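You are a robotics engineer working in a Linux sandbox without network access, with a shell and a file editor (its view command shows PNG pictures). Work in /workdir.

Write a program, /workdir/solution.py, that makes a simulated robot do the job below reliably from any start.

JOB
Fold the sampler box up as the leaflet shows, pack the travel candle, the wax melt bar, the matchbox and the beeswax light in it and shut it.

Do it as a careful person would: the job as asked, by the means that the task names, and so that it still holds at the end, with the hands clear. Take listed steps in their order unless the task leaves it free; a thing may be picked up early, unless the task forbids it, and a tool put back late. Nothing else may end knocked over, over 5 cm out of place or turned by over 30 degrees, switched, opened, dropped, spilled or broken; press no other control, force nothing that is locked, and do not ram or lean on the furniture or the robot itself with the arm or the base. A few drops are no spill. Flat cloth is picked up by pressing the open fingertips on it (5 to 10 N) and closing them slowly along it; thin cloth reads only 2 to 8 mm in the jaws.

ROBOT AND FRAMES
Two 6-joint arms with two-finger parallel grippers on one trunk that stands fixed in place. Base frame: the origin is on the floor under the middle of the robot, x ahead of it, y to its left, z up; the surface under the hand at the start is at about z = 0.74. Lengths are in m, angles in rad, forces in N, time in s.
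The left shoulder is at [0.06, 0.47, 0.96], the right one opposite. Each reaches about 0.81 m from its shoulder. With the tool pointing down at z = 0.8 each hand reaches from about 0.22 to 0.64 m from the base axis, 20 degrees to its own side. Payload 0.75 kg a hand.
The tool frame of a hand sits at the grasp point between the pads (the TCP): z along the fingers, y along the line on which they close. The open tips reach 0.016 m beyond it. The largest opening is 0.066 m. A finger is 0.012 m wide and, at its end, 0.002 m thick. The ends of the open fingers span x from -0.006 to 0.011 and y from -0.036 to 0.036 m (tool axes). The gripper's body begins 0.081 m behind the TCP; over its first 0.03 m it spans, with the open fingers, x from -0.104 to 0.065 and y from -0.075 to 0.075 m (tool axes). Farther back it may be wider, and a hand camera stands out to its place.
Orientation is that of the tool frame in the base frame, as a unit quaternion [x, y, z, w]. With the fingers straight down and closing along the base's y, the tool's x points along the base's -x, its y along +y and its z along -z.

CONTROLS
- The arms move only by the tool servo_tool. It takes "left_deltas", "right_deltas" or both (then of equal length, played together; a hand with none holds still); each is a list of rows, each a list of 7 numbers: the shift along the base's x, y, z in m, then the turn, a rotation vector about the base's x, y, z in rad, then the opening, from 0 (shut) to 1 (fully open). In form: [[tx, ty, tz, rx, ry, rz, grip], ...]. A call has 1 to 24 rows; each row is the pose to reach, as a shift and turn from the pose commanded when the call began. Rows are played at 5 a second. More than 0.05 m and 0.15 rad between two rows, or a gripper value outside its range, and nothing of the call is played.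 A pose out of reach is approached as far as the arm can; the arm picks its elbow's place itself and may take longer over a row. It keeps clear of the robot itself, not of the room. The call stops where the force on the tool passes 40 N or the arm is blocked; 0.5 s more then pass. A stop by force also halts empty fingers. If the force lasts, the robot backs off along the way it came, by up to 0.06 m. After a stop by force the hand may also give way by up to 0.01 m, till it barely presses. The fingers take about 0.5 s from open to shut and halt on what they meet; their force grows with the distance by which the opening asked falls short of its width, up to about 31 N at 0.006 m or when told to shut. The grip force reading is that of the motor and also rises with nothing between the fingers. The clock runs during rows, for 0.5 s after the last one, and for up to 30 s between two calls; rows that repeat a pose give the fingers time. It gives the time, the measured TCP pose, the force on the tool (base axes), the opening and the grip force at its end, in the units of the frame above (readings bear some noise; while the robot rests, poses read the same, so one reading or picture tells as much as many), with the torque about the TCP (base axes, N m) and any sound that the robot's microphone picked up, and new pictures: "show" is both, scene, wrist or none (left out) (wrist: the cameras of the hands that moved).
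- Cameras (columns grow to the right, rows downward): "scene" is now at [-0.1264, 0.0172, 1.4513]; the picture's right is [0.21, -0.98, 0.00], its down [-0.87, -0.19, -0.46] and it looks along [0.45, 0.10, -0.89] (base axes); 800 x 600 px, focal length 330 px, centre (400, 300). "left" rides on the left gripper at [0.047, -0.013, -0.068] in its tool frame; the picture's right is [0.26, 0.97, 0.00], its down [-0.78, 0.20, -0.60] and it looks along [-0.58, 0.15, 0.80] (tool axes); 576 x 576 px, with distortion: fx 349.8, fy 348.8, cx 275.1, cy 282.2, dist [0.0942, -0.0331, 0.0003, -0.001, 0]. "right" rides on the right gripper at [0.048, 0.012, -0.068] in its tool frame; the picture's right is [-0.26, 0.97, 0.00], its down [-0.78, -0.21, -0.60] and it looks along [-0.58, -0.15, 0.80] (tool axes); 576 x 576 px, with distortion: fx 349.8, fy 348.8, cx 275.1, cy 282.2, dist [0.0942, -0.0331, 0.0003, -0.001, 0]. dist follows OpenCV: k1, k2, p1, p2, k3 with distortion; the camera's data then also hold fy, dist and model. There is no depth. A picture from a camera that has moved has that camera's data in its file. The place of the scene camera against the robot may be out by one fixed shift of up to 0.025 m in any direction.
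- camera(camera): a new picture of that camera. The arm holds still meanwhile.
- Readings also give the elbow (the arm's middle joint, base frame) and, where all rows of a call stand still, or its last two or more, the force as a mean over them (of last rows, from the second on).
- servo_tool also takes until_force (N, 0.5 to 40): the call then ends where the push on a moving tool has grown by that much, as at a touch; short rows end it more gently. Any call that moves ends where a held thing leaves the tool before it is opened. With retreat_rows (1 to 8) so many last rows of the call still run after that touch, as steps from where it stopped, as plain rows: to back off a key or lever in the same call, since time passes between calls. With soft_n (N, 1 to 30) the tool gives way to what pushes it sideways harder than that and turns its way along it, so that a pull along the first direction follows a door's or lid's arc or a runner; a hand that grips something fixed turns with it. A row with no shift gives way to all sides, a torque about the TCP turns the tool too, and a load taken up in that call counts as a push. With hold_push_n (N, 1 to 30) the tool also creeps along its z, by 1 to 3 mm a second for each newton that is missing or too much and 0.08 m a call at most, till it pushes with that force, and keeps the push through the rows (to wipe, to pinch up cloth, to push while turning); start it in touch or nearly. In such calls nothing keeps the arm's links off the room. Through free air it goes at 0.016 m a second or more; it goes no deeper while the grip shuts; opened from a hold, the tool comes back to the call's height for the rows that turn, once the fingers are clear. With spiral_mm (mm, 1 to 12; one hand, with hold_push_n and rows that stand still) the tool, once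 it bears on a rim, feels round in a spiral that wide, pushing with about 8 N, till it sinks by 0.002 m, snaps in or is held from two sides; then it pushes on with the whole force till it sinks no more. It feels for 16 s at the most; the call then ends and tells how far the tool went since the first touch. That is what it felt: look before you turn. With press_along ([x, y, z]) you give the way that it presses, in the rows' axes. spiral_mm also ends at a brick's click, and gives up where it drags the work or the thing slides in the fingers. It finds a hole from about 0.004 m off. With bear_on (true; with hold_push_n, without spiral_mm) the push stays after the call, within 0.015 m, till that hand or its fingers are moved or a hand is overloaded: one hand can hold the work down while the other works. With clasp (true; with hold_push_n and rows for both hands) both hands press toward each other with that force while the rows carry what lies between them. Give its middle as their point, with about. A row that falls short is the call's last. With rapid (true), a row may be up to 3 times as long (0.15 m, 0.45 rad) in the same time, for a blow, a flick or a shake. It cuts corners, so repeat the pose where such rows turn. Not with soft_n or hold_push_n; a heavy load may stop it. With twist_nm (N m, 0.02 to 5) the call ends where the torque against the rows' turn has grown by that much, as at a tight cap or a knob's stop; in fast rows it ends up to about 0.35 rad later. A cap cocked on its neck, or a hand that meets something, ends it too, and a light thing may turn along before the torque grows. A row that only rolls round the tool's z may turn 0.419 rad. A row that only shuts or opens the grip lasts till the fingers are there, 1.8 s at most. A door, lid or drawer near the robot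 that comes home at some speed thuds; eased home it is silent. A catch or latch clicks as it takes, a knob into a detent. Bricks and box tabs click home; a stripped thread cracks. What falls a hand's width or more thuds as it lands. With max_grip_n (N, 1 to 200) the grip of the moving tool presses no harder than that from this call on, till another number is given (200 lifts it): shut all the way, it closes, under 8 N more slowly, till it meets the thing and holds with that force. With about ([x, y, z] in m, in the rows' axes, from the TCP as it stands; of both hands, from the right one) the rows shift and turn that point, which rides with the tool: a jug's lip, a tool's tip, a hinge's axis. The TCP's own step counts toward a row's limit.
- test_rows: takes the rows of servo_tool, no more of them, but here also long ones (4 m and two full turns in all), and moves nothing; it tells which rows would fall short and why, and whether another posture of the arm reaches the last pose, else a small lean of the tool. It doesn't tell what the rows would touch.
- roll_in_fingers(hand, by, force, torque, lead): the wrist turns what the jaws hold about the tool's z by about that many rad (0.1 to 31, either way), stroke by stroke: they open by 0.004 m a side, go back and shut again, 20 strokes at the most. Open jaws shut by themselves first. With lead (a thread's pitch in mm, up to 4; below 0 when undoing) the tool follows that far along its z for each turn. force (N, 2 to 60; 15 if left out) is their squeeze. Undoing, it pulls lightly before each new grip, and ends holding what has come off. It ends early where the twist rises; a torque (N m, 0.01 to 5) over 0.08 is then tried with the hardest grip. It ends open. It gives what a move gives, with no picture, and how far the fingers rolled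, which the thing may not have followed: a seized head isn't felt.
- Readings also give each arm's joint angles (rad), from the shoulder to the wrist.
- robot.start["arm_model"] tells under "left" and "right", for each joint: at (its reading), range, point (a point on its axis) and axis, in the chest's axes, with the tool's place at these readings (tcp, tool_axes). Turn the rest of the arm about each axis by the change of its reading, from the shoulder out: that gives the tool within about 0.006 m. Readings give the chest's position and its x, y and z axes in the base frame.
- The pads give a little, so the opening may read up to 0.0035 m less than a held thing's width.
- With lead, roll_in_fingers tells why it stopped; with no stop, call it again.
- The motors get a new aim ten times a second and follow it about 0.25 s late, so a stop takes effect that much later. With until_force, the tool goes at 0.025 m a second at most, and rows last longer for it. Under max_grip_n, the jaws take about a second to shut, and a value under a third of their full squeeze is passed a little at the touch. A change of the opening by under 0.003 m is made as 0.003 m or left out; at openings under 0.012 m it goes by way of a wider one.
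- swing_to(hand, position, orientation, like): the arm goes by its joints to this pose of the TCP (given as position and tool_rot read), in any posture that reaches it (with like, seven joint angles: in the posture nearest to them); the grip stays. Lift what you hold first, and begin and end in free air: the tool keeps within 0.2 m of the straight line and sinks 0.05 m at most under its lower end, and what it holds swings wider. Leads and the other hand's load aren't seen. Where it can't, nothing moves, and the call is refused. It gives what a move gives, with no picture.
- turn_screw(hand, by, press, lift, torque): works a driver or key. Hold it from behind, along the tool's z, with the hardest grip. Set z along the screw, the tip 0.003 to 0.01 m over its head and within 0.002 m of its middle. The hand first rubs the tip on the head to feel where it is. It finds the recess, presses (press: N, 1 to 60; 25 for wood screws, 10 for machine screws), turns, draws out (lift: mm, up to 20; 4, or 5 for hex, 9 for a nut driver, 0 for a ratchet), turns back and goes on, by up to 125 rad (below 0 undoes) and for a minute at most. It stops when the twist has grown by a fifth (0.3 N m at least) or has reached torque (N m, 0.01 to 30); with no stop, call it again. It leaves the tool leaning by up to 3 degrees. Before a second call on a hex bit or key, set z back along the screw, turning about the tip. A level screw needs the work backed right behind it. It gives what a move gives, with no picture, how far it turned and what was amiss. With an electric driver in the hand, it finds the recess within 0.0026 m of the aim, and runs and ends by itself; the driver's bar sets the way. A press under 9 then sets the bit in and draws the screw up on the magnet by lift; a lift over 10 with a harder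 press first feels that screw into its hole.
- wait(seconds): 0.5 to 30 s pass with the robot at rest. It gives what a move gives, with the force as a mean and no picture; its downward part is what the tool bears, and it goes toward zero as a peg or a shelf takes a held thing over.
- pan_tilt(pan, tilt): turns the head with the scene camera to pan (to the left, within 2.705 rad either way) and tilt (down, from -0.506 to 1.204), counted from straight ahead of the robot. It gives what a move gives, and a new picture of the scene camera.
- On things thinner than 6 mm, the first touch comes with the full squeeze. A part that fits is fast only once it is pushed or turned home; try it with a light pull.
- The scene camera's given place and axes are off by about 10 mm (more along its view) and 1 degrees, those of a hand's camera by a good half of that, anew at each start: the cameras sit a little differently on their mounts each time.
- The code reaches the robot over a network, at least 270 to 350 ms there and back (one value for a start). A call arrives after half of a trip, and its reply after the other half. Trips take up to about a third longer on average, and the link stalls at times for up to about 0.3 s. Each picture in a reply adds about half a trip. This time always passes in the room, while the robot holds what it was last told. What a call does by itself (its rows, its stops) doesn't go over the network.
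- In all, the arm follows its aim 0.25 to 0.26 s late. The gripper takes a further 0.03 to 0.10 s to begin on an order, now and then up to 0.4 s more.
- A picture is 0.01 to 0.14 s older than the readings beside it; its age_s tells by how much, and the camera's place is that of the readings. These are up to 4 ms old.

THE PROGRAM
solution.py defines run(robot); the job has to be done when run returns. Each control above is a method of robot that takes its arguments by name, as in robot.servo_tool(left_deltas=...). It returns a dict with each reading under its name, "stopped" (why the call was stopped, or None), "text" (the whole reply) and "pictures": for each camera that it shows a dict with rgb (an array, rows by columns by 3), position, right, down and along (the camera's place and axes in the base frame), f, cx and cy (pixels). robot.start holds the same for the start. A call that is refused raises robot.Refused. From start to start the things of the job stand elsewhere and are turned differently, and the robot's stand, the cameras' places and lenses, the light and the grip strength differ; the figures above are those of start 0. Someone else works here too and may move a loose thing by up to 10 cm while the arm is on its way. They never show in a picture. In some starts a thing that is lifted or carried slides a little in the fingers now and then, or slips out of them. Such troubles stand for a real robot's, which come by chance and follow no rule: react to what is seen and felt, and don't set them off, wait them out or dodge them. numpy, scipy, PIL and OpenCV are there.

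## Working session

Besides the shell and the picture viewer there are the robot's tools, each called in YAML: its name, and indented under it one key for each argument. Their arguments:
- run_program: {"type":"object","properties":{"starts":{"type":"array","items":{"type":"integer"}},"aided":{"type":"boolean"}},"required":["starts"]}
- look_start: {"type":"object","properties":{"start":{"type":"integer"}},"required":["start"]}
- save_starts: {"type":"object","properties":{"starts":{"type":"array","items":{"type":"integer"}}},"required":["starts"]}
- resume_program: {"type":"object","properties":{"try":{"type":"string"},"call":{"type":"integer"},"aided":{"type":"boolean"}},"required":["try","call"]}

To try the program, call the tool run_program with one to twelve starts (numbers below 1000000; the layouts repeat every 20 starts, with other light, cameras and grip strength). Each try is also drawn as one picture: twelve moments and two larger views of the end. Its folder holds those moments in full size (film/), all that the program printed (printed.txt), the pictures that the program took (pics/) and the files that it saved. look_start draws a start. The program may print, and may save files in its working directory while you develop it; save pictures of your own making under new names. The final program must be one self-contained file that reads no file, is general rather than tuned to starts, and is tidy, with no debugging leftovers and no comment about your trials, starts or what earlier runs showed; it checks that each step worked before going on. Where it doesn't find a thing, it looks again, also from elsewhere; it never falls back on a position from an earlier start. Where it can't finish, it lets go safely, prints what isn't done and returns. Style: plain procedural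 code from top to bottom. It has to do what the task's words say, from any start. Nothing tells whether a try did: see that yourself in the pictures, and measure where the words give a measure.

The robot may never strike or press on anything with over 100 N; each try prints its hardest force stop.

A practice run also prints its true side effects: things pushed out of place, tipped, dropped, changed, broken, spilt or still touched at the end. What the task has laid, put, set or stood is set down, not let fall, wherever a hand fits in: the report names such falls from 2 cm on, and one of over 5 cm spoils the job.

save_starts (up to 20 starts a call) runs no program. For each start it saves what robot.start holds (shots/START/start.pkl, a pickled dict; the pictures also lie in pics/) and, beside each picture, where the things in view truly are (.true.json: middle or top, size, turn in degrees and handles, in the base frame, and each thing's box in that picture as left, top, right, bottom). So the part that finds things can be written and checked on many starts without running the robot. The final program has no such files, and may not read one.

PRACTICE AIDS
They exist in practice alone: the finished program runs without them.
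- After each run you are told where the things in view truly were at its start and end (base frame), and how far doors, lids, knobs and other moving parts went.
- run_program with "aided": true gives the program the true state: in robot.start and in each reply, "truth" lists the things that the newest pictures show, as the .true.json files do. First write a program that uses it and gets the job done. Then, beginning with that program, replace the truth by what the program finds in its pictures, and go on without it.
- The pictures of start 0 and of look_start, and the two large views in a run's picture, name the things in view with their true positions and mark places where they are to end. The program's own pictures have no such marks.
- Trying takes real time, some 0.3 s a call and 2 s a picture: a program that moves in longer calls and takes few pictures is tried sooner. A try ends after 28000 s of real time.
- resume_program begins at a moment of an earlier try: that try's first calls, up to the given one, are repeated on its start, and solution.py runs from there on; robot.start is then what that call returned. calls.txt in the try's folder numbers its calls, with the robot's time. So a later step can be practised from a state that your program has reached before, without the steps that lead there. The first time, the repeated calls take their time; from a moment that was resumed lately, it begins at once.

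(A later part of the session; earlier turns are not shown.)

```bash
cd /workdir; sed -n 850,1260p dev/main.py
```

```text
# ---------------------------------------------------------------- moves in the box frame

X, Y = np.array([1.0, 0.0, 0.0]), np.array([0.0, 1.0, 0.0])


def slant(toward_x, toward_y, camera_side):
    """Tool orientation with the fingers pointing down, leaning by so many degrees toward x and y."""
    return tool([np.tan(np.radians(toward_x)), np.tan(np.radians(toward_y)), -1], camera_side)


def lean(heading, degrees):
    """Tool orientation with both fingertips level, leaning toward a heading (degrees from x) and the camera on the other side."""
    way = np.array([np.cos(np.radians(heading)), np.sin(np.radians(heading)), 0])
    return tool(polar(way, degrees - 90), -way)


def tip_corners(opening):
    half = opening * OPENING / 2
    return np.array([(x, s * y, 0.016) for x in (-0.002, 0.0079) for y in (half, half + 0.0021) for s in (1, -1)])


def at(point, R, opening=0.0, lead=None):
    """Tool pose with the fingertips over a point of the box frame and their lowest corner at its height.

    With lead, the low corner that lies farthest that way takes the place of the tips' middle."""
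    corners = tip_corners(opening) @ R.T
    offset = corners.mean(0) if lead is None else corners[(corners @ (lead - UP)).argmax()].copy()
    offset[2] = corners[:, 2].min()
    origin, axes = box_frame()
    return origin + axes @ (point - offset), axes @ R


def frame(name, angles):
    """A panel's rotation and shift into the base frame once some hinges are turned."""
    return [part[NAMES.index(name)] for part in fold({**S["angles"], **angles})]


def spot(name, point, angles):
    """Where a point of the flat blank lies in the box frame once some hinges are turned."""
    (origin, axes), (R, t) = box_frame(), frame(name, angles)
    return (R @ point + t - origin) @ axes


def outward(name):
    """The way from a panel's hinge to its free edge in the flat blank."""
    return np.cross(UP, PANELS[name]["axis"])


def polar(out, degrees):
    a = np.radians(degrees)
    return out * np.cos(a) + UP * np.sin(a)


def swing(hand, a, b):
    """Poses on the straight way from a to b, with the wrist rolling the way that its range allows."""
    def upright(z):
        return rot(np.cross(-UP, z) / np.sinc(np.arccos(min(1.0, -z[2])) / np.pi))

    def heading(p, R):
        inward = bearing(p - shoulder(hand)) + np.pi
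        return inward + wrap(bearing(upright(R[:, 2]).T @ R[:, 0]) - inward)

    first, last, path = heading(*a), heading(*b), []
    n = 1 + int(max(np.linalg.norm(b[0] - a[0]) / 0.03, np.hypot(last - first, np.linalg.norm(b[1][:, 2] - a[1][:, 2])) / 0.12))
    for k in np.arange(1, n + 1) / n:
        R = upright(unit(a[1][:, 2] + k * (b[1][:, 2] - a[1][:, 2]))) @ rot((first + k * (last - first) - np.pi) * UP) @ DOWN
        path.append((a[0] + k * (b[0] - a[0]), R))
    return path


def travel(hand, where, opening=None, height=0.11):
    """Go to a pose by way of a height that clears the card."""
    start = goal(hand)
    over_start, over_end = [(np.r_[p[:2], max(p[2], TABLE + height)], R) for p, R in (start, where[:2])]
    rise = between(start, over_start) if over_start[0][2] - start[0][2] > 1e-3 else []
    rest = swing(hand, over_start, over_end) + (between(over_end, where) if over_end[0][2] - where[0][2] > 1e-3 else [])
    drive({hand: rise + [point + (S["grip"][hand] if opening is None else opening,) for point in rest]})


def push(hand, stroke, **options):
    """Play poses, each with the force (box frame) that the hand is to exert there; a holding hand pushes back."""
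    axes = box_frame()[1]
    paths = {hand: [pushing(hand, where, axes @ force) for where, force in stroke]}
    for other, (held, down) in S["holding"].items():
        paths[other] = []
        for where, force in stroke:
            back = -0.65 * axes @ (force * [1, 1, 0])
            paths[other].append(pushing(other, held, back - down * UP, np.cross(where[0] - held[0], back) * UP))
    drive(paths, touch=True, **options)


def watch(hand, point, R, unknown=None, opening=1.0, height=0.11):
    """Look at the box with the fingertips at a point of its frame, and from farther back where it is not seen."""
    before = S["box"]
    for back in (0.0, 0.04, 0.02):
        travel(hand, at(point - back * R[:, 2], R), opening, height)
        if look(hand, unknown):
            break
    else:
        raise Failed("the box is not seen")
    if np.linalg.norm(S["box"][:2] - before[:2]) > 0.03:
        raise Failed("the box has moved")


def hold(hand, point, R, force=14.0, opening=1.0):
    """Press a flat panel on the table with the fingertips."""
    watch(hand, point + 0.08 * UP, R, opening=opening)
    settle(hand, at(point + 0.004 * UP, R, opening))
    push(hand, [(at(point, R, opening), 0 * UP), (at(point, R, opening), -force * UP)])
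    S["holding"] = {hand: (at(point, R, opening), force)}


def let_go(way=0.04 * UP):
    """Lift the holding hand off the card and draw it away (box frame)."""
    holding, S["holding"] = S["holding"], {}
    for hand in holding:
        p, R = pose(hand)
        drive({hand: [(p, R), (p + 0.02 * UP, R), (p + box_frame()[1] @ way, R)]})


def withdraw(hand, way):
    """Take the push off a hand and draw it away (box frame)."""
    p, R = pose(hand)
    push(hand, [((p + box_frame()[1] @ way * share, R), 0 * UP) for share in (0, 0.4, 1)])
    anchor(hand, S["side"][hand])


def pad(point, R, opening, out):
    """Tool pose with the low corner of the outer finger's pad at a point of the box frame."""
    way = np.sign(R[:, 1] @ out) * R[:, 1]
    corner = R @ [0.0079 if R[2, 0] < 0 else -0.002, 0, 0.016] + way * opening * OPENING / 2
    origin, axes = box_frame()
    return origin + axes @ (point - corner), axes @ R, opening


def pry(hand, name, edge, R, end, over=20.0, narrow=0.5, squeeze=6.5, stride=0.005):
    """Crease flat card: press a fingertip against a panel's cut edge and carry the edge up briskly by friction.

    End gives the angles that the hinges are to reach."""
    out, start = outward(name), {hinge: S["angles"].get(hinge, 0.0) for hinge in end}
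    height = spot(name, edge, {})[2]

    def tip(share, gap=0.0, above=0.0):
        angles = {hinge: start[hinge] + share * (end[hinge] - start[hinge]) for hinge in end}
        slope = sum(angles.values())
        turned = np.interp(slope, (12, 50), (0, over))
        bite = np.interp(slope, (55, 90), (np.clip(height, 0, 0.008), 0.016))
        point = spot(name, edge, angles) - bite * polar(out, 82 + turned) + gap * out + above * UP
        where = pad(point, turn(PANELS[name]["axis"], turned) @ R, np.interp(slope, (40, 70), (1, narrow)), out)
        return where, -np.interp(slope, (32, 70), (squeeze, 2)) * out

    down = 6 * UP * (height < 0.008)
    travel(hand, tip(0, 0.007, 0.02)[0][:2], 1, 0.11)
    settle(hand, tip(0, 0.007, 0.004)[0][:2])
    stroke = [(tip(0, 0.007)[0], 0 * UP)]
    stroke += [(tip(0, gap)[0], -share * squeeze * out - down) for gap, share in ((0.007, 0), (0.004, 0.2), (0, 0.6), (0, 1))]
    push(hand, stroke)
    if down.any():
        p, R1 = pose(hand)
        error = (p + tip_corners(1) @ R1.T)[:, 2].min() - TABLE
        S["shift"][hand] = S["shift"][hand] - min(error, 0.004) * (error > -0.0045) * UP
    length = np.linalg.norm(spot(name, edge, end) - spot(name, edge, {}))
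    ways = np.r_[0.004, 0.012, np.arange(0.02, length, stride), length]
    push(hand, [(tip(0)[0], -squeeze * out - 0.4 * down)] + [tip(way / length) for way in ways])
    withdraw(hand, 0.05 * UP + 0.015 * out)


def sweep(hand, name, edge, R, end, press=2.0, dwell=6.0):
    """Push a lifted panel over with the shut fingers and keep it there till the crease has set."""
    out, start = outward(name), S["angles"][name]
    face = 111.5 - np.degrees(np.arctan2(-R[:, 2] @ out, -R[2, 2]))

    def tip(angle, gap=0.0):
        point = spot(name, edge, {name: angle}) - np.interp(angle, (60, 100), (0.016, 0.01)) * polar(out, max(angle, face)) + gap * out
        return at(np.r_[point[:2], max(point[2], 0.002)], R, 0, -out)

    travel(hand, tip(start, 0.012), 0, 0.08)
    settle(hand, tip(start, 0.005), 0.002)
    stroke = [(tip(angle), 1.5 * k * polar(out, angle + 90)) for k, angle in zip(np.linspace(0, 1, 12), np.linspace(start, end, 12))]
    push(hand, stroke + [(tip(end), stroke[-1][1] - k * press * UP) for k in (0.3, 0.6, 1)])
    call("wait", seconds=dwell)
    push(hand, [(tip(end), 0 * UP), (tip(end - 15), 0 * UP)])
    withdraw(hand, 0.06 * polar(out, 55))


def swing_ear(hand, name, end):
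    """Take an ear of a raised side between the fingers and turn it inward about its hinge."""
    s, start = name[1], S["angles"].get(name, 0.0)
    along, rest = -1 if name[0] == "front ear" else 1, S["angles"]["side", s]

    def grip(angle, wall=89.0, height=0.0):
        (R, t), (R1, _) = [frame(name, {name: turned, ("side", s): wall}) for turned in (angle, max(angle, -15))]
        return R @ [s * (0.126 + height), along * (EAR_Y + 0.04), CARD / 2] + t, tool(-s * R1[:, 0], along * R1[:, 1])

    travel(hand, grip(start, rest, 0.035), 0.4, 0.085)
    settle(hand, grip(start, rest, 0.03), 0.0015)
    stroke, start = [grip(start, rest, 0.015), grip(start, rest)], max(start, -15)
    drive({hand: stroke + [grip(start, rest), grip(start, rest) + (0,), grip(start), grip(start)]}, touch=True, max_grip_n=10)
    push(hand, [(grip(angle), 0 * UP) for angle in np.linspace(start, end, 21)])
    call("wait", seconds=3)
    back = 0.6 * end - 2
    push(hand, [(grip(angle), 0 * UP) for angle in np.linspace(end, back, 6)])
    drive({hand: [grip(back) + (0.3,)] * 3 + [grip(back, height=z) for z in (0.025, 0.05)]}, max_grip_n=200)


def way_to(target):
    """The shift and turn from the box's place to another."""
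    return np.r_[target[:2] - S["box"][:2], wrap(target[2] - S["box"][2])]


def shares(change):
    return np.linspace(0, 1, 3 + int(np.abs(change * [1, 1, 0.2]).max() / 0.012))[1:]


def drag(contacts, target):
    """Slide the blank to a place on the table under the fingertips of both hands, given as point, orientation and force."""
    held = {}
    for hand, (point, R, force) in contacts.items():
        watch(hand, point + 0.09 * UP, R)
        settle(hand, at(point + 0.004 * UP, R, 1), 0.002)
        held[hand] = at(point, R, 1)
        push(hand, [(held[hand], -share * force * UP) for share in (0, 1, 1)])
    first, start, sent = np.array([pose(hand)[0] for hand in HANDS]), S["box"], np.zeros(3)

    def moved(p, R, change):
        middle, turned = start * [1, 1, 0], rot(change[2] * UP)
        return middle + change * [1, 1, 0] + turned @ (p - middle), turned @ R

    for _ in range(3):
        change = way_to(target)
        drive({hand: [pushing(hand, moved(*held[hand], sent + share * change), -contacts[hand][2] * UP) for share in shares(change)]
               for hand in HANDS}, touch=True)
        sent, now = sent + change, np.array([pose(hand)[0] for hand in HANDS])
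        yaw = wrap(bearing(now[1] - now[0]) - bearing(first[1] - first[0]))
        S["box"] = np.r_[now.mean(0)[:2] - rot(yaw * UP)[:2, :2] @ (first.mean(0)[:2] - start[:2]), start[2] + yaw]
        if np.abs(way_to(target) * [1, 1, 0.2]).max() < 0.004:
            break
    drive({hand: [(p + z * UP, R) for z in (0, 0.03, 0.06)] for hand, (p, R) in zip(HANDS, map(pose, HANDS))})


def raise_front(hand):
    """Push the lifted strip upright with the shut fingers and fold its end over the ears; the tips stay on one spot of it."""
    front, bent = angle_of("front"), angle_of("top") + angle_of("inner")

    def behind(front, bent, reach=0.03, gap=0.002):
        top = min(0.84 * bent, 90)
        point = spot("inner", np.array([0, -0.1376 - reach, -gap]), {"front": front, "top": top, "inner": bent - top})
        return pad(np.r_[point[:2], max(point[2], 0.012)], slant(0, np.interp(front + bent, (90, 180), (50, 15)), S["near"] * X), 0, -Y)

    travel(hand, behind(front, bent, 0.055, 0.032)[:2], 0)
    settle(hand, behind(front, bent, 0.04, 0.026)[:2], 0.002)
    stroke = [(behind(front, bent, 0.03, 0.018), 0 * UP)]
    for share in np.linspace(0, 1, 8):
        angles = front + share * (86 - front), bent + min(8, 40 * share)
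        stroke.append((behind(*angles, gap=max(0.002, 0.01 - 0.03 * share)), polar(-Y, sum(angles) + 90)))
    for angle in np.linspace(bent + 8, 130, 11)[1:]:
        stroke.append((behind(np.interp(angle, (70, 100), (85, 87)), angle), 0.5 * Y - np.interp(angle, (30, 80, 130), (1, 4, 3)) * UP))
    push(hand, stroke)
    call("wait", seconds=3)
    withdraw(hand, mm(0, -20, 60))
    S["angles"].update(front=52.0, top=50.0, inner=24.0)


def square_side(hand, s, y, R, force):
    """Push a side upright, so that its ear comes down and makes room for the rolled wall."""
    travel(hand, at(mm(108 * s, y, 40), R), 0, 0.08)
    push(hand, [(at(mm(x * s, y, 40), R, 0, -s * X), -share * force * s * X)
                for x, share in ((100, 0), (94, 0), (88, 0.3), (88, 0.6), (88, 1), (88, 1), (88, 1), (88, 1), (88, 0.5), (92, 0))])
    withdraw(hand, mm(20 * s, 0, 10))


def roll(hand, helper):
    """Hold the front wall up with one finger and bring the inner wall down against the ears with the other.

    Where the tabs do not click under the pinching fingers, the other hand presses the wall down beside them."""
    start, n = S["angles"]["front"], S["near"]

    def behind(front, gap=0.0):
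        return pad(spot("front", np.array([-0.022 * n, 0.012 - WALL_TOP, -gap]), {"front": front}), slant(0, 50, n * X), 1, -Y)

    def astride(lean_by, y, z):
        angle = np.radians(lean_by)
        width = (y + 0.083) / np.cos(angle) if lean_by >= 0 else (y + 0.083) * np.cos(angle) + (z - 0.051) * np.sin(angle)
        return pad(np.array([-0.022 * n, y, z]), slant(0, lean_by, n * X), max(0, width / OPENING), Y)

    def go(keys, force, **options):
        push(hand, [(astride(lean_by, y / 1000, z / 1000), force) for lean_by, y, z in keys], **options)

    travel(hand, behind(start, 0.015)[:2], 1)
    settle(hand, behind(start, 0.008)[:2], 0.002)
    push(hand, [(behind(front), k * Y) for k, front in zip(np.linspace(0, 1, 7), np.linspace(start, 87, 7))])
    go([(43, -46, 74), (36, -45, 65), (28, -44, 59), (20, -43, 53)], 0.5 * Y - UP)
    go([(12, -43, 47), (5, -44, 41)], 0.5 * Y - 2 * UP)
    go([(0, -46, 36), (-3, -49, 31)], 0.5 * Y - 3 * UP)
    let_go(mm(0, 60, 90))
    go([(-4, -51, 27), (-5, -54, 23), (-6, -57, 20), (-6, -60, 17)], -2 * UP)
    go([(-6, -64, 16), (-6, -68, 15)], -0.5 * UP)
    go([(-6, -72, 15), (-5, -80, 15)] + [(-5, -83, 15)] * 6, 0 * UP)
    go([(-2, -83, 13), (2, -83, 11), (2, -83, 11)], -6 * UP)
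    go([(2, -83, 11)] * 5, -8 * UP, max_grip_n=5)
    p, R = pose(hand)
    origin, axes = box_frame()
    S["box"] = S["box"] + axes[:, 1] * ((p - origin) @ axes[:, 1] + EAR_Y)
    for force in (9, 11):
        if not S["clicks"]:
            S["holding"] = {hand: ((p, R), 10)}
            square_side(helper, -n, 12, lean(90, -42), force)
            travel(helper, at(mm(100 * n, 40, 70), lean(90, -40)), 0, 0.08)
            square_side(helper, n, -30, slant(-28 * n, -8, Y), force)
            S["holding"] = {}
            seat(helper, 70 * n, slant(-28 * n, -8, Y), 0.085, force + 4)
            travel(helper, at(mm(100 * n, 40, 70), slant(-28 * n, -20, Y)), 0, 0.08)
    push(hand, [((p, R, opening), 0 * UP) for opening in (0.2, 0.3, 0.5, 0.75, 1, 1)], max_grip_n=200)
    withdraw(hand, 0.08 * UP)
    S["angles"].update(LOCKED)


def seat(hand, x, R, height=0.11, force=12):
    """Press the rolled wall down so that its tabs are fully home."""
    travel(hand, at(mm(x, -76, 70), R), 0, height)
    settle(hand, at(mm(x, -76, 60), R))
    push(hand, [(at(mm(x, -76, 52), R), -share * force * UP) for share in (0, 0.3, 0.6, 1, 1, 1, 1, 1)])
    withdraw(hand, 0.03 * UP)


def fork(name, point, angles, camera_side, back=0.0):
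    """Tool pose with a point of a panel between the pads and the fingers pointing at its hinge."""
    (R, t), out = frame(name, angles), outward(name)
    return R @ (point + back * out + CARD / 2 * UP) + t, tool(-R @ out, box_frame()[1] @ camera_side)


def clamp(hand, name, point, camera_side, tilt=0.0, force=0.0):
    """Grip a standing wall from above, leaning along it, and bear down on it."""
    p, R = fork(name, point, {}, camera_side)
    R = turn(R[:, 1], tilt) @ R
    travel(hand, (p + 0.045 * UP, R), 0.5)
    settle(hand, (p + 0.036 * UP, R), 0.0015)
    drive({hand: [(p + z * UP, R) for z in (0.02, 0.01, 0)]})
    shut_fingers(hand, 22)
    if force:
        push(hand, [((p, R), -share * force * UP) for share in (0, 0.5, 1)])
        S["holding"] = {hand: ((p, R), force)}


def unclamp(hand):
    S["holding"] = {}
    p, R = pose(hand)
    drive({hand: [(p, R)] + [(p, R, 0.45)] * 3 + [(p + z * R[:, 2] / R[2, 2], R) for z in (0.02, 0.045)]}, max_grip_n=200)


def carry(hand, name, point, camera_side, target):
    """Grip a standing wall from above and slide the box to a place on the table."""
    clamp(hand, name, point, camera_side)
    start, change, path = S["box"], way_to(target), []
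    for share in shares(change):
        S["box"] = start + share * change
        path.append(fork(name, point, {}, camera_side))
    drive({hand: path})
    unclamp(hand)


def lift_lid(hand, end=66.0):
    """Take the lid by its flap and bend the back wall up, pulling so that the lid stays straight."""
    start, flap = S["angles"].get("back", 0.0), S["angles"]["flap"]

    def grip(angle, back=0.0):
        angles = {"back": angle, "flap": flap}
        return fork("flap", np.array([0, 0.308, 0]), angles, S["near"] * X, back)

    travel(hand, grip(start, 0.04), 0.5)
    settle(hand, grip(start, 0.034), 0.0015)
    drive({hand: [grip(start, 0.02), grip(start, 0.01), grip(start)]})
    shut_fingers(hand, 15)
    push(hand, [(grip(angle), min(2.5, angle / 2) * polar(Y, angle)) for angle in np.linspace(start, end, 14)])
    call("wait", seconds=3)
    rest = 0.5 * end
    push(hand, [(grip(angle), 0 * UP) for angle in np.linspace(end, rest, 6)])
    drive({hand: [grip(rest) + (0.5,)] * 3 + [grip(rest, 0.025), grip(rest, 0.05)]}, max_grip_n=200)


def lid_tip(angle, gap=0.0):
    """Pose of the shut fingers behind the lid's end, for the sum of the back wall's and the lid's angles."""
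    angles = {"back": min(angle, 89.0), "lid": max(angle - 89.0, 0.0)}
    R = slant(0, np.interp(angle, (70, 160), (-55, -38)), Y)
    face = 110.0 - np.degrees(np.arctan2(-R[1, 2], -R[2, 2]))
    point = spot("lid", np.array([0, FLAP_Y, 0]), angles) - np.interp(angle, (120, 170), (0.035, 0.045)) * polar(Y, max(angle, face)) + gap * Y
    return at(point, R, 0, -Y)


# ---------------------------------------------------------------- the things to pack

# Where each thing goes: how far from the box's middle away from the robot and to its left.
SLOTS = {"wax melt bar": (0.031, -0.031), "matchbox": (-0.042, 0.033), "travel candle": (-0.042, -0.024), "beeswax light": (0.040, 0.029)}
GRASP_Z, CARRY_Z = 0.021, 0.081


def side_of(hand):
    return 1 if hand == "left" else -1


def hand_for(name):
    return "left" if S["items"][name][1] > 0.03 else "right"


def park(*hands, height=0.146):
    for hand in hands:
        k = side_of(hand)
        travel(hand, (np.array([0.41, 0.27 * k, TABLE + height]), slant(0, -10 * k, Y * k)), 1, height - 0.036)
```

```bash
cd /workdir; sed -n 1260,1847p dev/main.py
```

```text
def make_way(*hands):
    """Park those of some hands that are over the middle of the table."""
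    park(*[hand for hand in hands if goal(hand)[0][1] * side_of(hand) < 0.25])


def step_aside():
    """Raise both hands out of the scene camera's way."""
    paths = {}
    for hand in HANDS:
        p, R = goal(hand)
        above = (np.r_[p[:2], max(p[2], TABLE + 0.13)], R)
        paths[hand] = between((p, R), above) + swing(hand, above, (np.array([0.33, 0.44 * side_of(hand), TABLE + 0.27]), DOWN))
    drive(paths)


def survey(view, names):
    """Find things on the table, first in a view of the scene camera and then with the head turned to either side."""
    missing = list(names)
    for pan in (None, -0.45, 0.45, 0.0):
        if pan is not None:
            call("pan_tilt", pan=pan, tilt=HEAD_TILT)
            view = scene_view()
        for name in list(missing):
            place = find_item(view, name, np.r_[MAP_CENTRE, 0], 0.62)
            if place is not None:
                S["items"][name] = place
                missing.remove(name)
        if pan is None and not missing:
            return
    if missing:
        raise Failed(f"the {missing[0]} is not seen")


def grasps(hand, name, place):
    """Ways to take a thing, the handiest first: tool orientation, width, and the turn that it is off by."""
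    centre, options = np.r_[place[:2], TABLE + GRASP_Z], []
    others = [(S["items"][other][:2], ITEMS[other]["radius"]) for other in S["items"] if other != name]
    inward, pivot = unit(np.r_[shoulder(hand)[:2] - place[:2], 0]), S["arm"][hand]["point"][1]
    for (angle, width), skew, flip in product(ITEMS[name]["grips"], (0, 12, -12, 24, -24), (0, 180)):
        if skew and width > 0.045:
            continue
        level = turn(UP, np.degrees(place[2]) + angle + skew + flip - 90) @ DOWN
        tips = [centre[:2] + s * (width / 2 + 0.012) * level[:2, 1] for s in (1, -1)]
        cost = abs(skew) / 6 + 0.4 * (1 - level[:, 0] @ inward) + 3 * (width > ITEMS[name]["grips"][0][1])
        cost += 6 * sum(np.linalg.norm(tip - other) < radius + 0.006 for tip in tips for other, radius in others)
        for tilt, sideways in product((0, 12, -12, 24, -24, 35, -35), (0, 10, -10)):
            R = level @ turn(Y, tilt) @ turn(X, sideways)
            if np.linalg.norm(centre - 0.2 * R[:, 2] - pivot) < 0.59:
                body = centre + np.array([[-0.14, 0, -0.12], [0, 0.09, -0.09], [0, -0.09, -0.09], [0.075, 0, -0.09]]) @ R.T
                crowded = ((body[:, 0] > 0.58) & (on_map(S["room"], body) < 0.01)).sum()
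                options.append((cost + abs(tilt) / 8 + abs(sideways) / 2 + 5 * crowded, R, width, skew))
    return [option[1:] for option in sorted(options, key=lambda option: option[0])]


def choose_grasp(hand, name, place):
    """The handiest grasp that the arm reaches without straightening its wrist."""
    start, centre = goal(hand), np.r_[place[:2], TABLE + GRASP_Z]
    for grasp in grasps(hand, name, place)[:25]:
        above = (centre - 0.1 * grasp[0][:, 2], grasp[0])
        try:
            steps = plan(hand, swing(hand, start, above) + between(above, (centre, grasp[0])))
        except Failed:
            continue
        if min(abs(step[1][4]) for step in steps[-5:]) > 0.2:
            return grasp
    raise Failed(f"the {name} is out of reach")


def spy(hand, name, reach):
    """Look for a thing near where it was with a hand's camera; tells how far off it is, or None."""
    last = S["items"][name]
    place = find_item(hand_view(hand), name, last, reach)
    if place is None:
        return None
    place[2] = last[2] + wrap(place[2] - last[2], np.radians(ITEMS[name]["period"])) * (ITEMS[name]["period"] > 1)
    S["items"][name] = place
    return np.linalg.norm((place - last) * [1, 1, 0.03])


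def holds(hand, width):
    return abs(S["reply"][hand + "_width"] + 0.0015 - width) < 0.006


def pick(hand, name):
    """Close in on a thing by sight and grip it."""
    height = 0.1
    for _ in range(6):
        R, width, skew = choose_grasp(hand, name, S["items"][name])
        centre = np.r_[S["items"][name][:2], TABLE + GRASP_Z]
        if height > 0.05:
            travel(hand, (centre - height * R[:, 2], R), 1)
        else:
            drive({hand: swing(hand, goal(hand), (centre - height * R[:, 2], R))})
        off = spy(hand, name, 0.14 if height > 0.05 else 0.03)
        if off is None and height > 0.05:
            raise Failed(f"the {name} is not where it was")
        if off is not None and height < 0.05 and off < 0.012:
            break
        height = 0.1 if off is None or off > 0.04 else 0.04
    else:
        raise Failed(f"the {name} is not seen clearly")
    centre = np.r_[S["items"][name][:2], TABLE + GRASP_Z + 0.012 * abs(R[2, 1])]
    settle(hand, (centre - 0.036 * R[:, 2], R), 0.002)
    opening = min(1.0, (width + (0.012 if skew else 0.022)) / OPENING)
    drive({hand: [(centre - back * R[:, 2], R, opening) for back in (0.036, 0.024, 0.012, 0, 0)]})
    shut_fingers(hand, 14)
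    if not holds(hand, width):
        raise Failed(f"the {name} is not gripped")
    S["load"] = dict(hand=hand, name=name, R=R, width=width)


def release(hand, wider):
    """Open the fingers a little where they are and lift them clear."""
    (p, R), opening = pose(hand), min(1.0, (S["reply"][hand + "_width"] + wider) / OPENING)
    drive({hand: [(p, R, opening)] * 3 + [(p + z * UP, R) for z in (0.015, 0.035, 0.06) if p[2] < TABLE + 0.2]}, max_grip_n=200)


def check_load():
    if not holds(S["load"]["hand"], S["load"]["width"]):
        name, S["load"] = S["load"]["name"], None
        raise Failed(f"the {name} has slipped from the fingers")


def set_down(p, R):
    """Lower the held thing till it stands, and let go of it."""
    hand, name = S["load"]["hand"], S["load"]["name"]
    drive({hand: between(goal(hand), (p + 0.012 * UP, R), 0.02)}, touch=True)
    drive({hand: [(p + z * UP, R) for z in (0.012, 0.006, 0.001, -0.004, -0.004)]}, touch=True)
    check_load()
    if pose(hand)[0][2] > p[2] + 0.009:
        raise Failed(f"something is in the {name}'s way")
    S["load"], S["items"][name] = None, np.r_[p[:2], S["items"][name][2]]
    release(hand, 0.0105)


def free_spot(hand, name, nearest, farthest):
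    """The next place where a thing is in nothing's way, within some distances from a hand's shoulder."""
    spots = np.array(list(product(np.arange(0.28, 0.62, 0.01), side_of(hand) * np.arange(0.1, 0.66, 0.01))))
    gaps = [on_map(S["room"], spots) + 0.01, on_map(S["busy"], spots) - 0.005]
    gaps += [np.linalg.norm(spots - place[:2], axis=1) - ITEMS[other]["radius"] - 0.005 for other, place in S["items"].items() if other != name]
    tight = np.maximum(0.025 + ITEMS[name]["radius"] - np.array(gaps), 0).sum(0)
    reach = np.linalg.norm(spots - shoulder(hand)[:2], axis=1)
    awkward = np.abs(reach - np.clip(reach, nearest, farthest))
    return spots[(np.linalg.norm(spots - S["items"][name][:2], axis=1) + 30 * (tight + awkward)).argmin()]


def put_aside():
    """Stand the held thing on a free spot, turned so that it is easy to take again."""
    hand, name, R = S["load"]["hand"], S["load"]["name"], S["load"]["R"]
    leaning = R[2, 2] > -0.995
    p = np.r_[free_spot(hand, name, *((0.55, 0.575) if leaning else (0.28, 0.55))), TABLE + GRASP_Z + 0.012 * abs(R[2, 1])]
    away, facing = p - shoulder(hand), R[:, 2] if leaning else -R[:, 0]
    change = bearing(away) - bearing(facing)
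    R = rot(change * UP) @ R
    S["items"][name][2] += change
    height = CARRY_Z if S["angles"] else 0.055
    travel(hand, (np.r_[p[:2], TABLE + height], R), None, height)
    set_down(p, R)


def slot(name, height):
    """The tool's pose over a thing's place in the box."""
    origin, axes = box_frame()
    return origin + axes @ [-S["near"] * SLOTS[name][0], -S["near"] * SLOTS[name][1], height], axes @ slant(0, 0, S["near"] * X)


def is_packed(name):
    origin, axes = box_frame()
    return np.all(np.abs((S["items"][name][:2] - origin[:2]) @ axes[:2, :2]) < (0.073, 0.063))


# ---------------------------------------------------------------- the job

HEAD_TILT, TRIES, AJAR = 1.0, 4, 156.0
# Where the box stands for each part of the work: ahead of the robot, and toward the hand at its front wall.
SIDES_AT, FRONT_AT, WINGS_AT, PACKING_AT = (0.407, 0.086), (0.412, -0.025), (0.405, 0.135), (0.39, 0.0)


def roles():
    """The hand at the front wall, the hand at the lid, and the way along the box's x toward the robot."""
    return HANDS[S["near"] < 0], HANDS[S["near"] > 0], S["near"]


def station(place):
    return np.array([place[0], place[1] * S["near"], np.pi * (S["near"] > 0)])


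def angle_of(name):
    return S["angles"].get(name, 0.0)


def scene_box():
    """A view of the scene camera with the hands out of its way, and the box's place in it."""
    step_aside()
    for _ in range(2):
        view = scene_view()
        place, score = find_box(view, S["box"], 0.15, 40) if S["angles"] else find_box(view, np.array([0.43, 0, 0]), 0.3, 180)
        if score > 0.4:
            return view, place
    raise Failed("the box is not seen")


def find_blank():
    """Find the flat blank, and set both arms and the scene camera right by it."""
    S["scene"] = np.zeros(6)
    call("pan_tilt", pan=0.0, tilt=HEAD_TILT)
    S["box"] = first = scene_box()[1]
    S["near"] = 1 if np.cos(first[2]) < 0 else -1
    sights = []
    for hand, way in zip(roles(), (-1, 1)):
        k = side_of(hand)
        p, R = at(np.array([0, way * 0.195, 0.145]), slant(0, 0, way * Y))
        away = (p - shoulder(hand)) * [1, 1, 0]
        tour = [(p - unit(away) * max(np.linalg.norm(away) - 0.54, 0), R)]
        tour += [(mm(x, k * y, 140) + TABLE * UP, slant(toward_x, k * toward_y, camera_side)) for x, y, toward_x, toward_y, camera_side in (
            (390, 130, 0, 0, -X), (430, 140, 0, -45, -X), (440, 40, 0, -30, -k * Y), (420, 80, 0, 20, -X), (350, 60, 25, 15, -X))]
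        for where in tour:
            travel(hand, where, 1)
            if look(hand, first=True):
                (origin, axes), (p, R) = box_frame(), pose(hand)
                sights.append((hand, joints(hand), (p - origin) @ axes, axes.T @ R))
                calibrate(sights)
        if sum(sight[0] == hand for sight in sights) < 3:
            raise Failed(f"the {hand} camera does not show the blank")
        park(hand)
    view, second = scene_box()
    if np.abs((second - first) * [1, 1, 0.2]).max() > 0.012:
        raise Failed("the blank has moved")
    S["scene"] = fit_box(view, {}, {}, np.r_[0, 0, 0, S["box"][:2] - second[:2], 0], (0.01, 0.01, 0.07, 0.02, 0.02, 0.015), (8, 6, 4, 3, 2, 2))[0]
    view = corrected(view, S["scene"])
    survey(view, ITEMS)
    S["room"] = map_room(view)
    change = way_to(station(SIDES_AT))
    S["busy"] = clearance(footprint(box_parts(), [S["box"] + share * change for share in shares(change)] + [station(FRONT_AT)]))


def clear_away(name):
    """Move a thing aside where it lies in the way of the folding."""
    if on_map(S["busy"], S["items"][name]) < ITEMS[name]["radius"] + 0.012:
        hand = hand_for(name)
        pick(hand, name)
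        put_aside()
        if spy(hand, name, 0.05) is None:
            raise Failed(f"the {name} is not where it was put")


def bring(place):
    """Slide the box to where the next step is within reach of both hands."""
    (f, b, n), target = roles(), station(place)
    start, sent, weights = S["box"], None, np.array([1, 1, 0.2])
    for near_enough in (0.009, 0.009, 0.009, 0.012, 0.015, 0.02):
        if S["locked"]:
            hand, point, R = f, mm(75 * n, -70, 135), slant(0, 0, n * X)
        elif angle_of(("side", n)) > 75:
            hand, point, R = b, mm(50 * n, 90, 115), slant(0, -5, Y)
        else:
            hand, point, R = f, mm(0, -120, 90), slant(0, 10, -Y)
        make_way(b if hand == f else f)
        watch(hand, point, R)
        if np.abs(way_to(target) * weights).max() < near_enough:
            return
        if S["locked"]:
            carry(f, "front", mm(0, -112, 0), n * X, target)
        elif angle_of(("side", n)) > 75:
            carry(b, ("side", n), mm(124 * n, 40, 0), Y, target)
        else:
            followed = 1.0 if sent is None else np.clip(-way_to(start) * weights @ sent / (sent @ sent), 0.6, 1.0)
            start, sent = S["box"], way_to(target) / followed * weights
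            drag({b: (mm(0, 200, 2.8), slant(0, -10, Y), 7), f: (mm(0, -120, 2.8), R, 10)}, start + sent / weights)
    raise Failed("the box does not slide to its place")


def crease(hand, name, edge, R, view, end=80.0, over=20.0):
    """Pry a flat panel up till it stays high enough for a finger to get behind it."""
    for _ in range(7):
        watch(hand, *view, unknown={name: (0, 110)})
        if angle_of(name) >= 28:
            return
        pry(hand, name, edge, R, {name: end}, over, 0.5, 8.5 if angle_of(name) < 4 else 6.5)
    raise Failed(f"the panel {name} does not lift")


def bend(hand, name, edge, R, view, wanted, end, press, ear=None):
    """Bend a creased panel over, farther and harder each time, till it springs back no more than to the wanted angle."""
    for more in (0, 4, 8):
        if angle_of(name) < wanted:
            sweep(hand, name, edge, R, end + more, press * (1 + more / 16), 4)
            watch(hand, *view, unknown={name: (20, 120), **({ear: (-45, 0)} if ear else {})})
    if angle_of(name) < wanted - 4:
        raise Failed(f"the panel {name} does not stay up")


def raise_sides():
    f, b, n = roles()
    near, near_edge, near_R = ("side", n), mm(136 * n, 25, 0), slant(-8 * n, -18, Y)
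    far, far_edge, far_R = ("side", -n), mm(-136 * n, -15, 0), slant(8 * n, 25, -Y)
    near_view, far_view = (mm(105 * n, 100, 80), near_R), (mm(-105 * n, -90, 80), far_R)
    bring(SIDES_AT)
    if angle_of(far) < 28:
        park(f)
        hold(b, mm(30 * n, 35, 2.8), lean(90 + 10 * n, -28), 13)
        crease(f, far, far_edge, far_R, far_view)
        park(f)
        let_go()
    if angle_of(near) < 78:
        park(b)
        hold(f, mm(-45 * n, -12, 2.8), lean(270, -33), 12)
        crease(b, near, near_edge, near_R, near_view)
        bend(b, near, near_edge, near_R, near_view, 82, 143, 14, ("back ear", n))
        S["angles"]["front ear", n] = angle_of(("back ear", n))
        park(b)
        let_go()
    park(f)
    hold(b, mm(30 * n, 35, 2.8), lean(90 + 10 * n, -28), 10)
    crease(f, far, far_edge, far_R, far_view)
    bend(f, far, far_edge, slant(0, 25, -Y), far_view, 82, 143, 11, ("front ear", -n))
    S["angles"]["back ear", -n] = angle_of(("front ear", -n))
    park(f)
    let_go()
    park(b)


def fold_ears(end):
    f, b, n = roles()
    hand, holder, way = (f, b, -1) if end == "front" else (b, f, 1)
    ears = [(end + " ear", s) for s in (n, -n)]
    view = mm(0, 135 * way, 115), slant(0, 0, way * Y)
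    bring(SIDES_AT if end == "front" else FRONT_AT)
    park(hand)
    hold(holder, mm(0, 190 if end == "front" else -160, 2.8), lean(90 * way, 20), 10)
    watch(hand, *view, unknown={ear: (-50, 110) for ear in ears})
    for ear in ears:
        for angle in (152, 158, 162):
            if angle_of(ear) < 79:
                swing_ear(hand, ear, angle)
                watch(hand, *view, unknown={ear: (0, 110)})
        if angle_of(ear) < 74:
            raise Failed(f"the {end} ears do not stay in")
    park(hand)
    let_go()
    park(holder)


def see_front():
    """Look at the strip of the front wall from above the box's near side."""
    f, b, n = roles()
    point = np.array([0.088 * n, spot("inner", mm(0, -185.8, 0), {})[1] / 2 - 0.04, 0.115])
    watch(f, point, slant(-15 * n, 0, n * X), unknown=dict.fromkeys(("front", "top", "inner"), (0, 72)), height=0.13)


def roll_front():
    f, b, n = roles()
    if angle_of("front") > 80:
        return
    bring(FRONT_AT)
    park(f)
    hold(b, mm(0, 35, 2.8), lean(90, -34), 13, 0)
    for _ in range(8):
        see_front()
        if angle_of("front") > 38 and angle_of("top") + angle_of("inner") > 58:
            roll(f, b)
            park(b)
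            return
        if angle_of("front") > 15:
            raise_front(f)
        else:
            edge, R = mm(0, -185.8, 0), slant(0, 8, n * X)
            pry(f, "inner", edge, R, dict(front=60, top=16, inner=10), 0, 1, 6.5 if spot("inner", edge, {})[2] < 0.005 else 5.5, 0.012)
    raise Failed("the front wall does not come up")


def lock_front():
    """Roll the front wall and press its tabs into their slots till they click."""
    f, b, n = roles()
    roll_front()
    for _ in range(3):
        S["locked"] = S["clicks"] > 0
        if S["locked"]:
            watch(f, mm(75 * n, -70, 135), slant(0, 0, n * X))
        else:
            see_front()
        if angle_of("front") < 80:
            raise Failed("the front wall has sprung open")
        seat(f, 0, slant(0, 0, -Y))
        if S["clicks"]:
            S["locked"] = True
            S["angles"].update(LOCKED)
            return
        clamp(f, "front", mm(0, -103, 0), n * X)
        unclamp(f)
    raise Failed("the inner wall's tabs have not clicked home")


def fold_wings():
    f, b, n = roles()
    bring(WINGS_AT)
    if angle_of(("wing", n)) < 88:
        park(f)
        hold(b, mm(-45 * n, 235, 2.8), lean(90, -30), 14)
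        edge, R = mm(123.3 * n, 205, 0), slant(-8 * n, 20, -Y)
        view = mm(95 * n, 130, 90), R
        crease(f, ("wing", n), edge, R, view)
        bend(f, ("wing", n), edge, R, view, 88, 156, 1)
        park(f)
        let_go()
    park(b)
    hold(f, mm(30 * n, 195, 2.8), lean(270, -32), 15, 0.6)
    edge, view = mm(-10 * n, 324.9, 0), (mm(-20 * n, 370, 80), slant(0, -25, Y))
    crease(b, "flap", edge, slant(0, -10, n * X), view, 70, 0)
    bend(b, "flap", edge, slant(0, -30, n * X), view, 58, 112, 0)
    edge, R = mm(-123.3 * n, 235, 0), slant(8 * n, -25, Y)
    view = mm(-95 * n, 310, 80), R
    crease(b, ("wing", -n), edge, R, view)
    bend(b, ("wing", -n), edge, slant(0, -28, Y), view, 88, 150, 1)
    park(b)
    let_go()
    park(f)


def pack(name):
    if is_packed(name):
        return
    hand = hand_for(name)
    bring(PACKING_AT)
    make_way(*HANDS)
    for _ in range(3):
        pick(hand, name)
        if S["load"]["R"][2, 2] < -0.995 and S["load"]["width"] == ITEMS[name]["grips"][0][1]:
            break
        put_aside()
    else:
        raise Failed(f"the {name} cannot be taken upright")
    watch(hand, mm(20 * S["near"], 0, 100), slant(0, 0, S["near"] * X), opening=None, height=CARRY_Z)
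    check_load()
    settle(hand, slot(name, CARRY_Z), 0.002)
    set_down(*slot(name, CARD + GRASP_Z))
    if spy(hand, name, 0.04) is None or not is_packed(name):
        raise Failed(f"the {name} is not seen in the box")


def raise_lid():
    f, b, n = roles()
    view = mm(115 * n, 220, 175), slant(-15 * n, -10, n * X)
    if angle_of("back") < 10:
        bring(PACKING_AT)
    for _ in range(3):
        park(f)
        watch(b, *view, unknown={"back": (0, 90), "lid": (0, 90 if angle_of("lid") > 30 else 60)}, height=0.19)
        if spot("lid", mm(0, 283.5, 0), {})[2] > 0.035:
            return
        watch(f, mm(60 * n, -20, 120), slant(0, 20, Y))
        clamp(f, ("side", n), mm(128 * n, 30, 0), Y, 30, 10)
        watch(b, mm(30 * n, 300, 120), slant(-15 * n, -10, n * X), unknown={"flap": (30, 110)})
        lift_lid(b)
        unclamp(f)
    raise Failed("the lid does not come up")


def lower_lid():
    """Swing the lid over the box till its wings are inside, and keep it there."""
    f, b, n = roles()
    start = angle_of("back") + 0.75 * angle_of("lid")
    watch(f, mm(60 * n, -80, 120), slant(0, 20, Y))
    clamp(f, ("side", n), mm(128 * n, -45, 0), Y, 40, 10)
    travel(b, lid_tip(start, 0.06), 0, 0.19)
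    settle(b, lid_tip(start, 0.01), 0.003)
    push(b, [(lid_tip(angle), polar(Y, angle + 90)) for angle in np.linspace(start, 128, 22)])
    unclamp(f)
    park(f)
    push(b, [(lid_tip(angle), polar(Y, angle + 90)) for angle in np.linspace(128, AJAR, 8)])
    S["angles"].update({"back": 89.5, "lid": AJAR - 92, ("back ear", 1): 89.5, ("back ear", -1): 89.5})


def corner_grip(total, flap, gap=0.0, width=0.033):
    """Pose with one fingertip on the flap and the other on the lid, for the sum of the back wall's and the lid's angles."""
    low = spot("flap", np.array([0, FLAP_Y + 0.023, 0]), {"lid": total - angle_of("back"), "flap": flap})
    lean_by = np.degrees(np.arcsin(0.023 * np.sin(np.radians(flap)) / width)) + total - 180
    return pad(low + gap * unit([0, -1, 2.5]), slant(0, max(lean_by, 10), S["near"] * X), width / OPENING, -Y)


def tuck_flap():
    """Take the lid over by its front corner, back the box with the other hand, and bring the flap down behind the front wall."""
    f, b, n = roles()
    watch(f, mm(80 * n, -100, 140), slant(-15 * n, 20, n * X), unknown={"lid": (55, 80), "flap": (0, 110)}, height=0.14)
    total, flap = angle_of("back") + angle_of("lid"), angle_of("flap")
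    travel(f, corner_grip(total, flap, 0.035)[:2], 0.5, 0.14)
    settle(f, corner_grip(total, flap, 0.012)[:2], 0.002)
    push(f, [(corner_grip(angle, flap, gap), 0 * UP) for angle, gap in ((total, 0.006), (total, 0), (AJAR + 2, 0), (AJAR + 2, 0))])
    withdraw(b, mm(0, 50, 40))
    R = lean(-90, 35)
    travel(b, at(mm(0, 105, 40), R, 0.6), 0.6, 0.12)
    settle(b, at(mm(0, 92, 40), R, 0.6), 0.002)
    push(b, [(at(mm(0, y, 40), R, 0.6), 0 * UP) for y in (88, 85, 83, 83)])
    S["angles"]["lid"] = AJAR + 2 - angle_of("back")
    if not look(f):
        raise Failed("the box is not seen")
    keys = np.array([(AJAR + 2, flap), (AJAR + 2, 92), (161, 110), (169, 108)])
    steps = np.vstack([np.linspace(one, two, 4, endpoint=False) for one, two in zip(keys, keys[1:])] + [keys[-1:]] * 2)
    push(f, [(corner_grip(*step), min(k / 6, 0.8) * Y) for k, step in enumerate(steps)])


def press_lid():
    f, b, n = roles()

    def on_lid(total, lean_by=12, opening=1.0):
        return pad(spot("lid", np.array([0, FLAP_Y - 0.032, 0]), {"lid": total - angle_of("back")}), slant(0, lean_by, n * X), opening, Y)

    push(f, [(on_lid(169, lean_by, opening), 0 * UP) for lean_by, opening in ((24, 0.55), (19, 0.65), (15, 0.75), (12, 0.87), (12, 1))])
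    push(f, [(on_lid(total), -force * UP) for total, force in ((171, 1), (174, 1), (177, 2), (180, 2), (181, 3), (181, 4), (181, 4))])
    call("wait", seconds=5)
    withdraw(f, 0.06 * UP)
    withdraw(b, mm(0, 40, 40))
    S["angles"].update(back=90.0, lid=90.0, flap=90.0)
    watch(f, mm(80 * n, -100, 120), slant(-15 * n, 20, n * X), unknown={"lid": (60, 95)}, height=0.13)
    if angle_of("back") + angle_of("lid") < 176:
        raise Failed("the lid stays ajar")


def shut_lid():
    raise_lid()
    lower_lid()
    tuck_flap()
    press_lid()


def guess_lid():
    """Tell roughly from the scene camera how far a lid that was let go has sprung back."""
    step_aside()
    view = scene_view()

    def match(angles):
        S["angles"].update(back=angles[0], lid=angles[1])
        return find_box(view, S["box"], 0.1, 12)[1]

    match(max(((0, 0), (35, 0), (52, 15), (52, 45), (70, 55), (88, 65), (90, 88)), key=match))


def recover():
    """Put down what is held, take both hands off the box and find everything again."""
    S["holding"] = {}
    if S["load"] and holds(S["load"]["hand"], S["load"]["width"]):
        drive({S["load"]["hand"]: [pose(S["load"]["hand"])]})
        put_aside()
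    S["load"] = None
    for hand in HANDS:
        release(hand, 0.014)
    if "back" in S["angles"]:
        guess_lid()
    if "room" in S:
        view, S["box"] = scene_box()
        survey(view, [name for name in ITEMS if name not in S["items"] or not is_packed(name)])


def attempt(robot, step, *arguments):
    """Do a step, starting it afresh where it fails; tells whether it got done."""
    for tries in range(TRIES):
        try:
            if tries:
                recover()
            step(*arguments)
            return True
        except (Failed, robot.Refused) as trouble:
            print(f"{step.__name__.replace('_', ' ')}: {trouble}")
    return False


STEPS = [("finding the blank and the things", find_blank),
         *[(f"moving the {name} out of the way", clear_away, name) for name in SLOTS],
         ("raising the sides", raise_sides),
         ("folding in the front ears", fold_ears, "front"),
         ("folding in the back ears", fold_ears, "back"),
         ("rolling the front wall", lock_front),
         ("folding the lid's wings and flap", fold_wings),
         *[(f"packing the {name}", pack, name) for name in SLOTS],
         ("shutting the lid", shut_lid)]


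def run(robot):
    begin(robot)
    for index, (_, *step) in enumerate(STEPS):
        if not attempt(robot, *step):
            attempt(robot, recover)
            print("Not done:", ", ".join(entry[0] for entry in STEPS[index:]))
            return
    attempt(robot, step_aside)
    print("The box is folded, packed and shut.")
```

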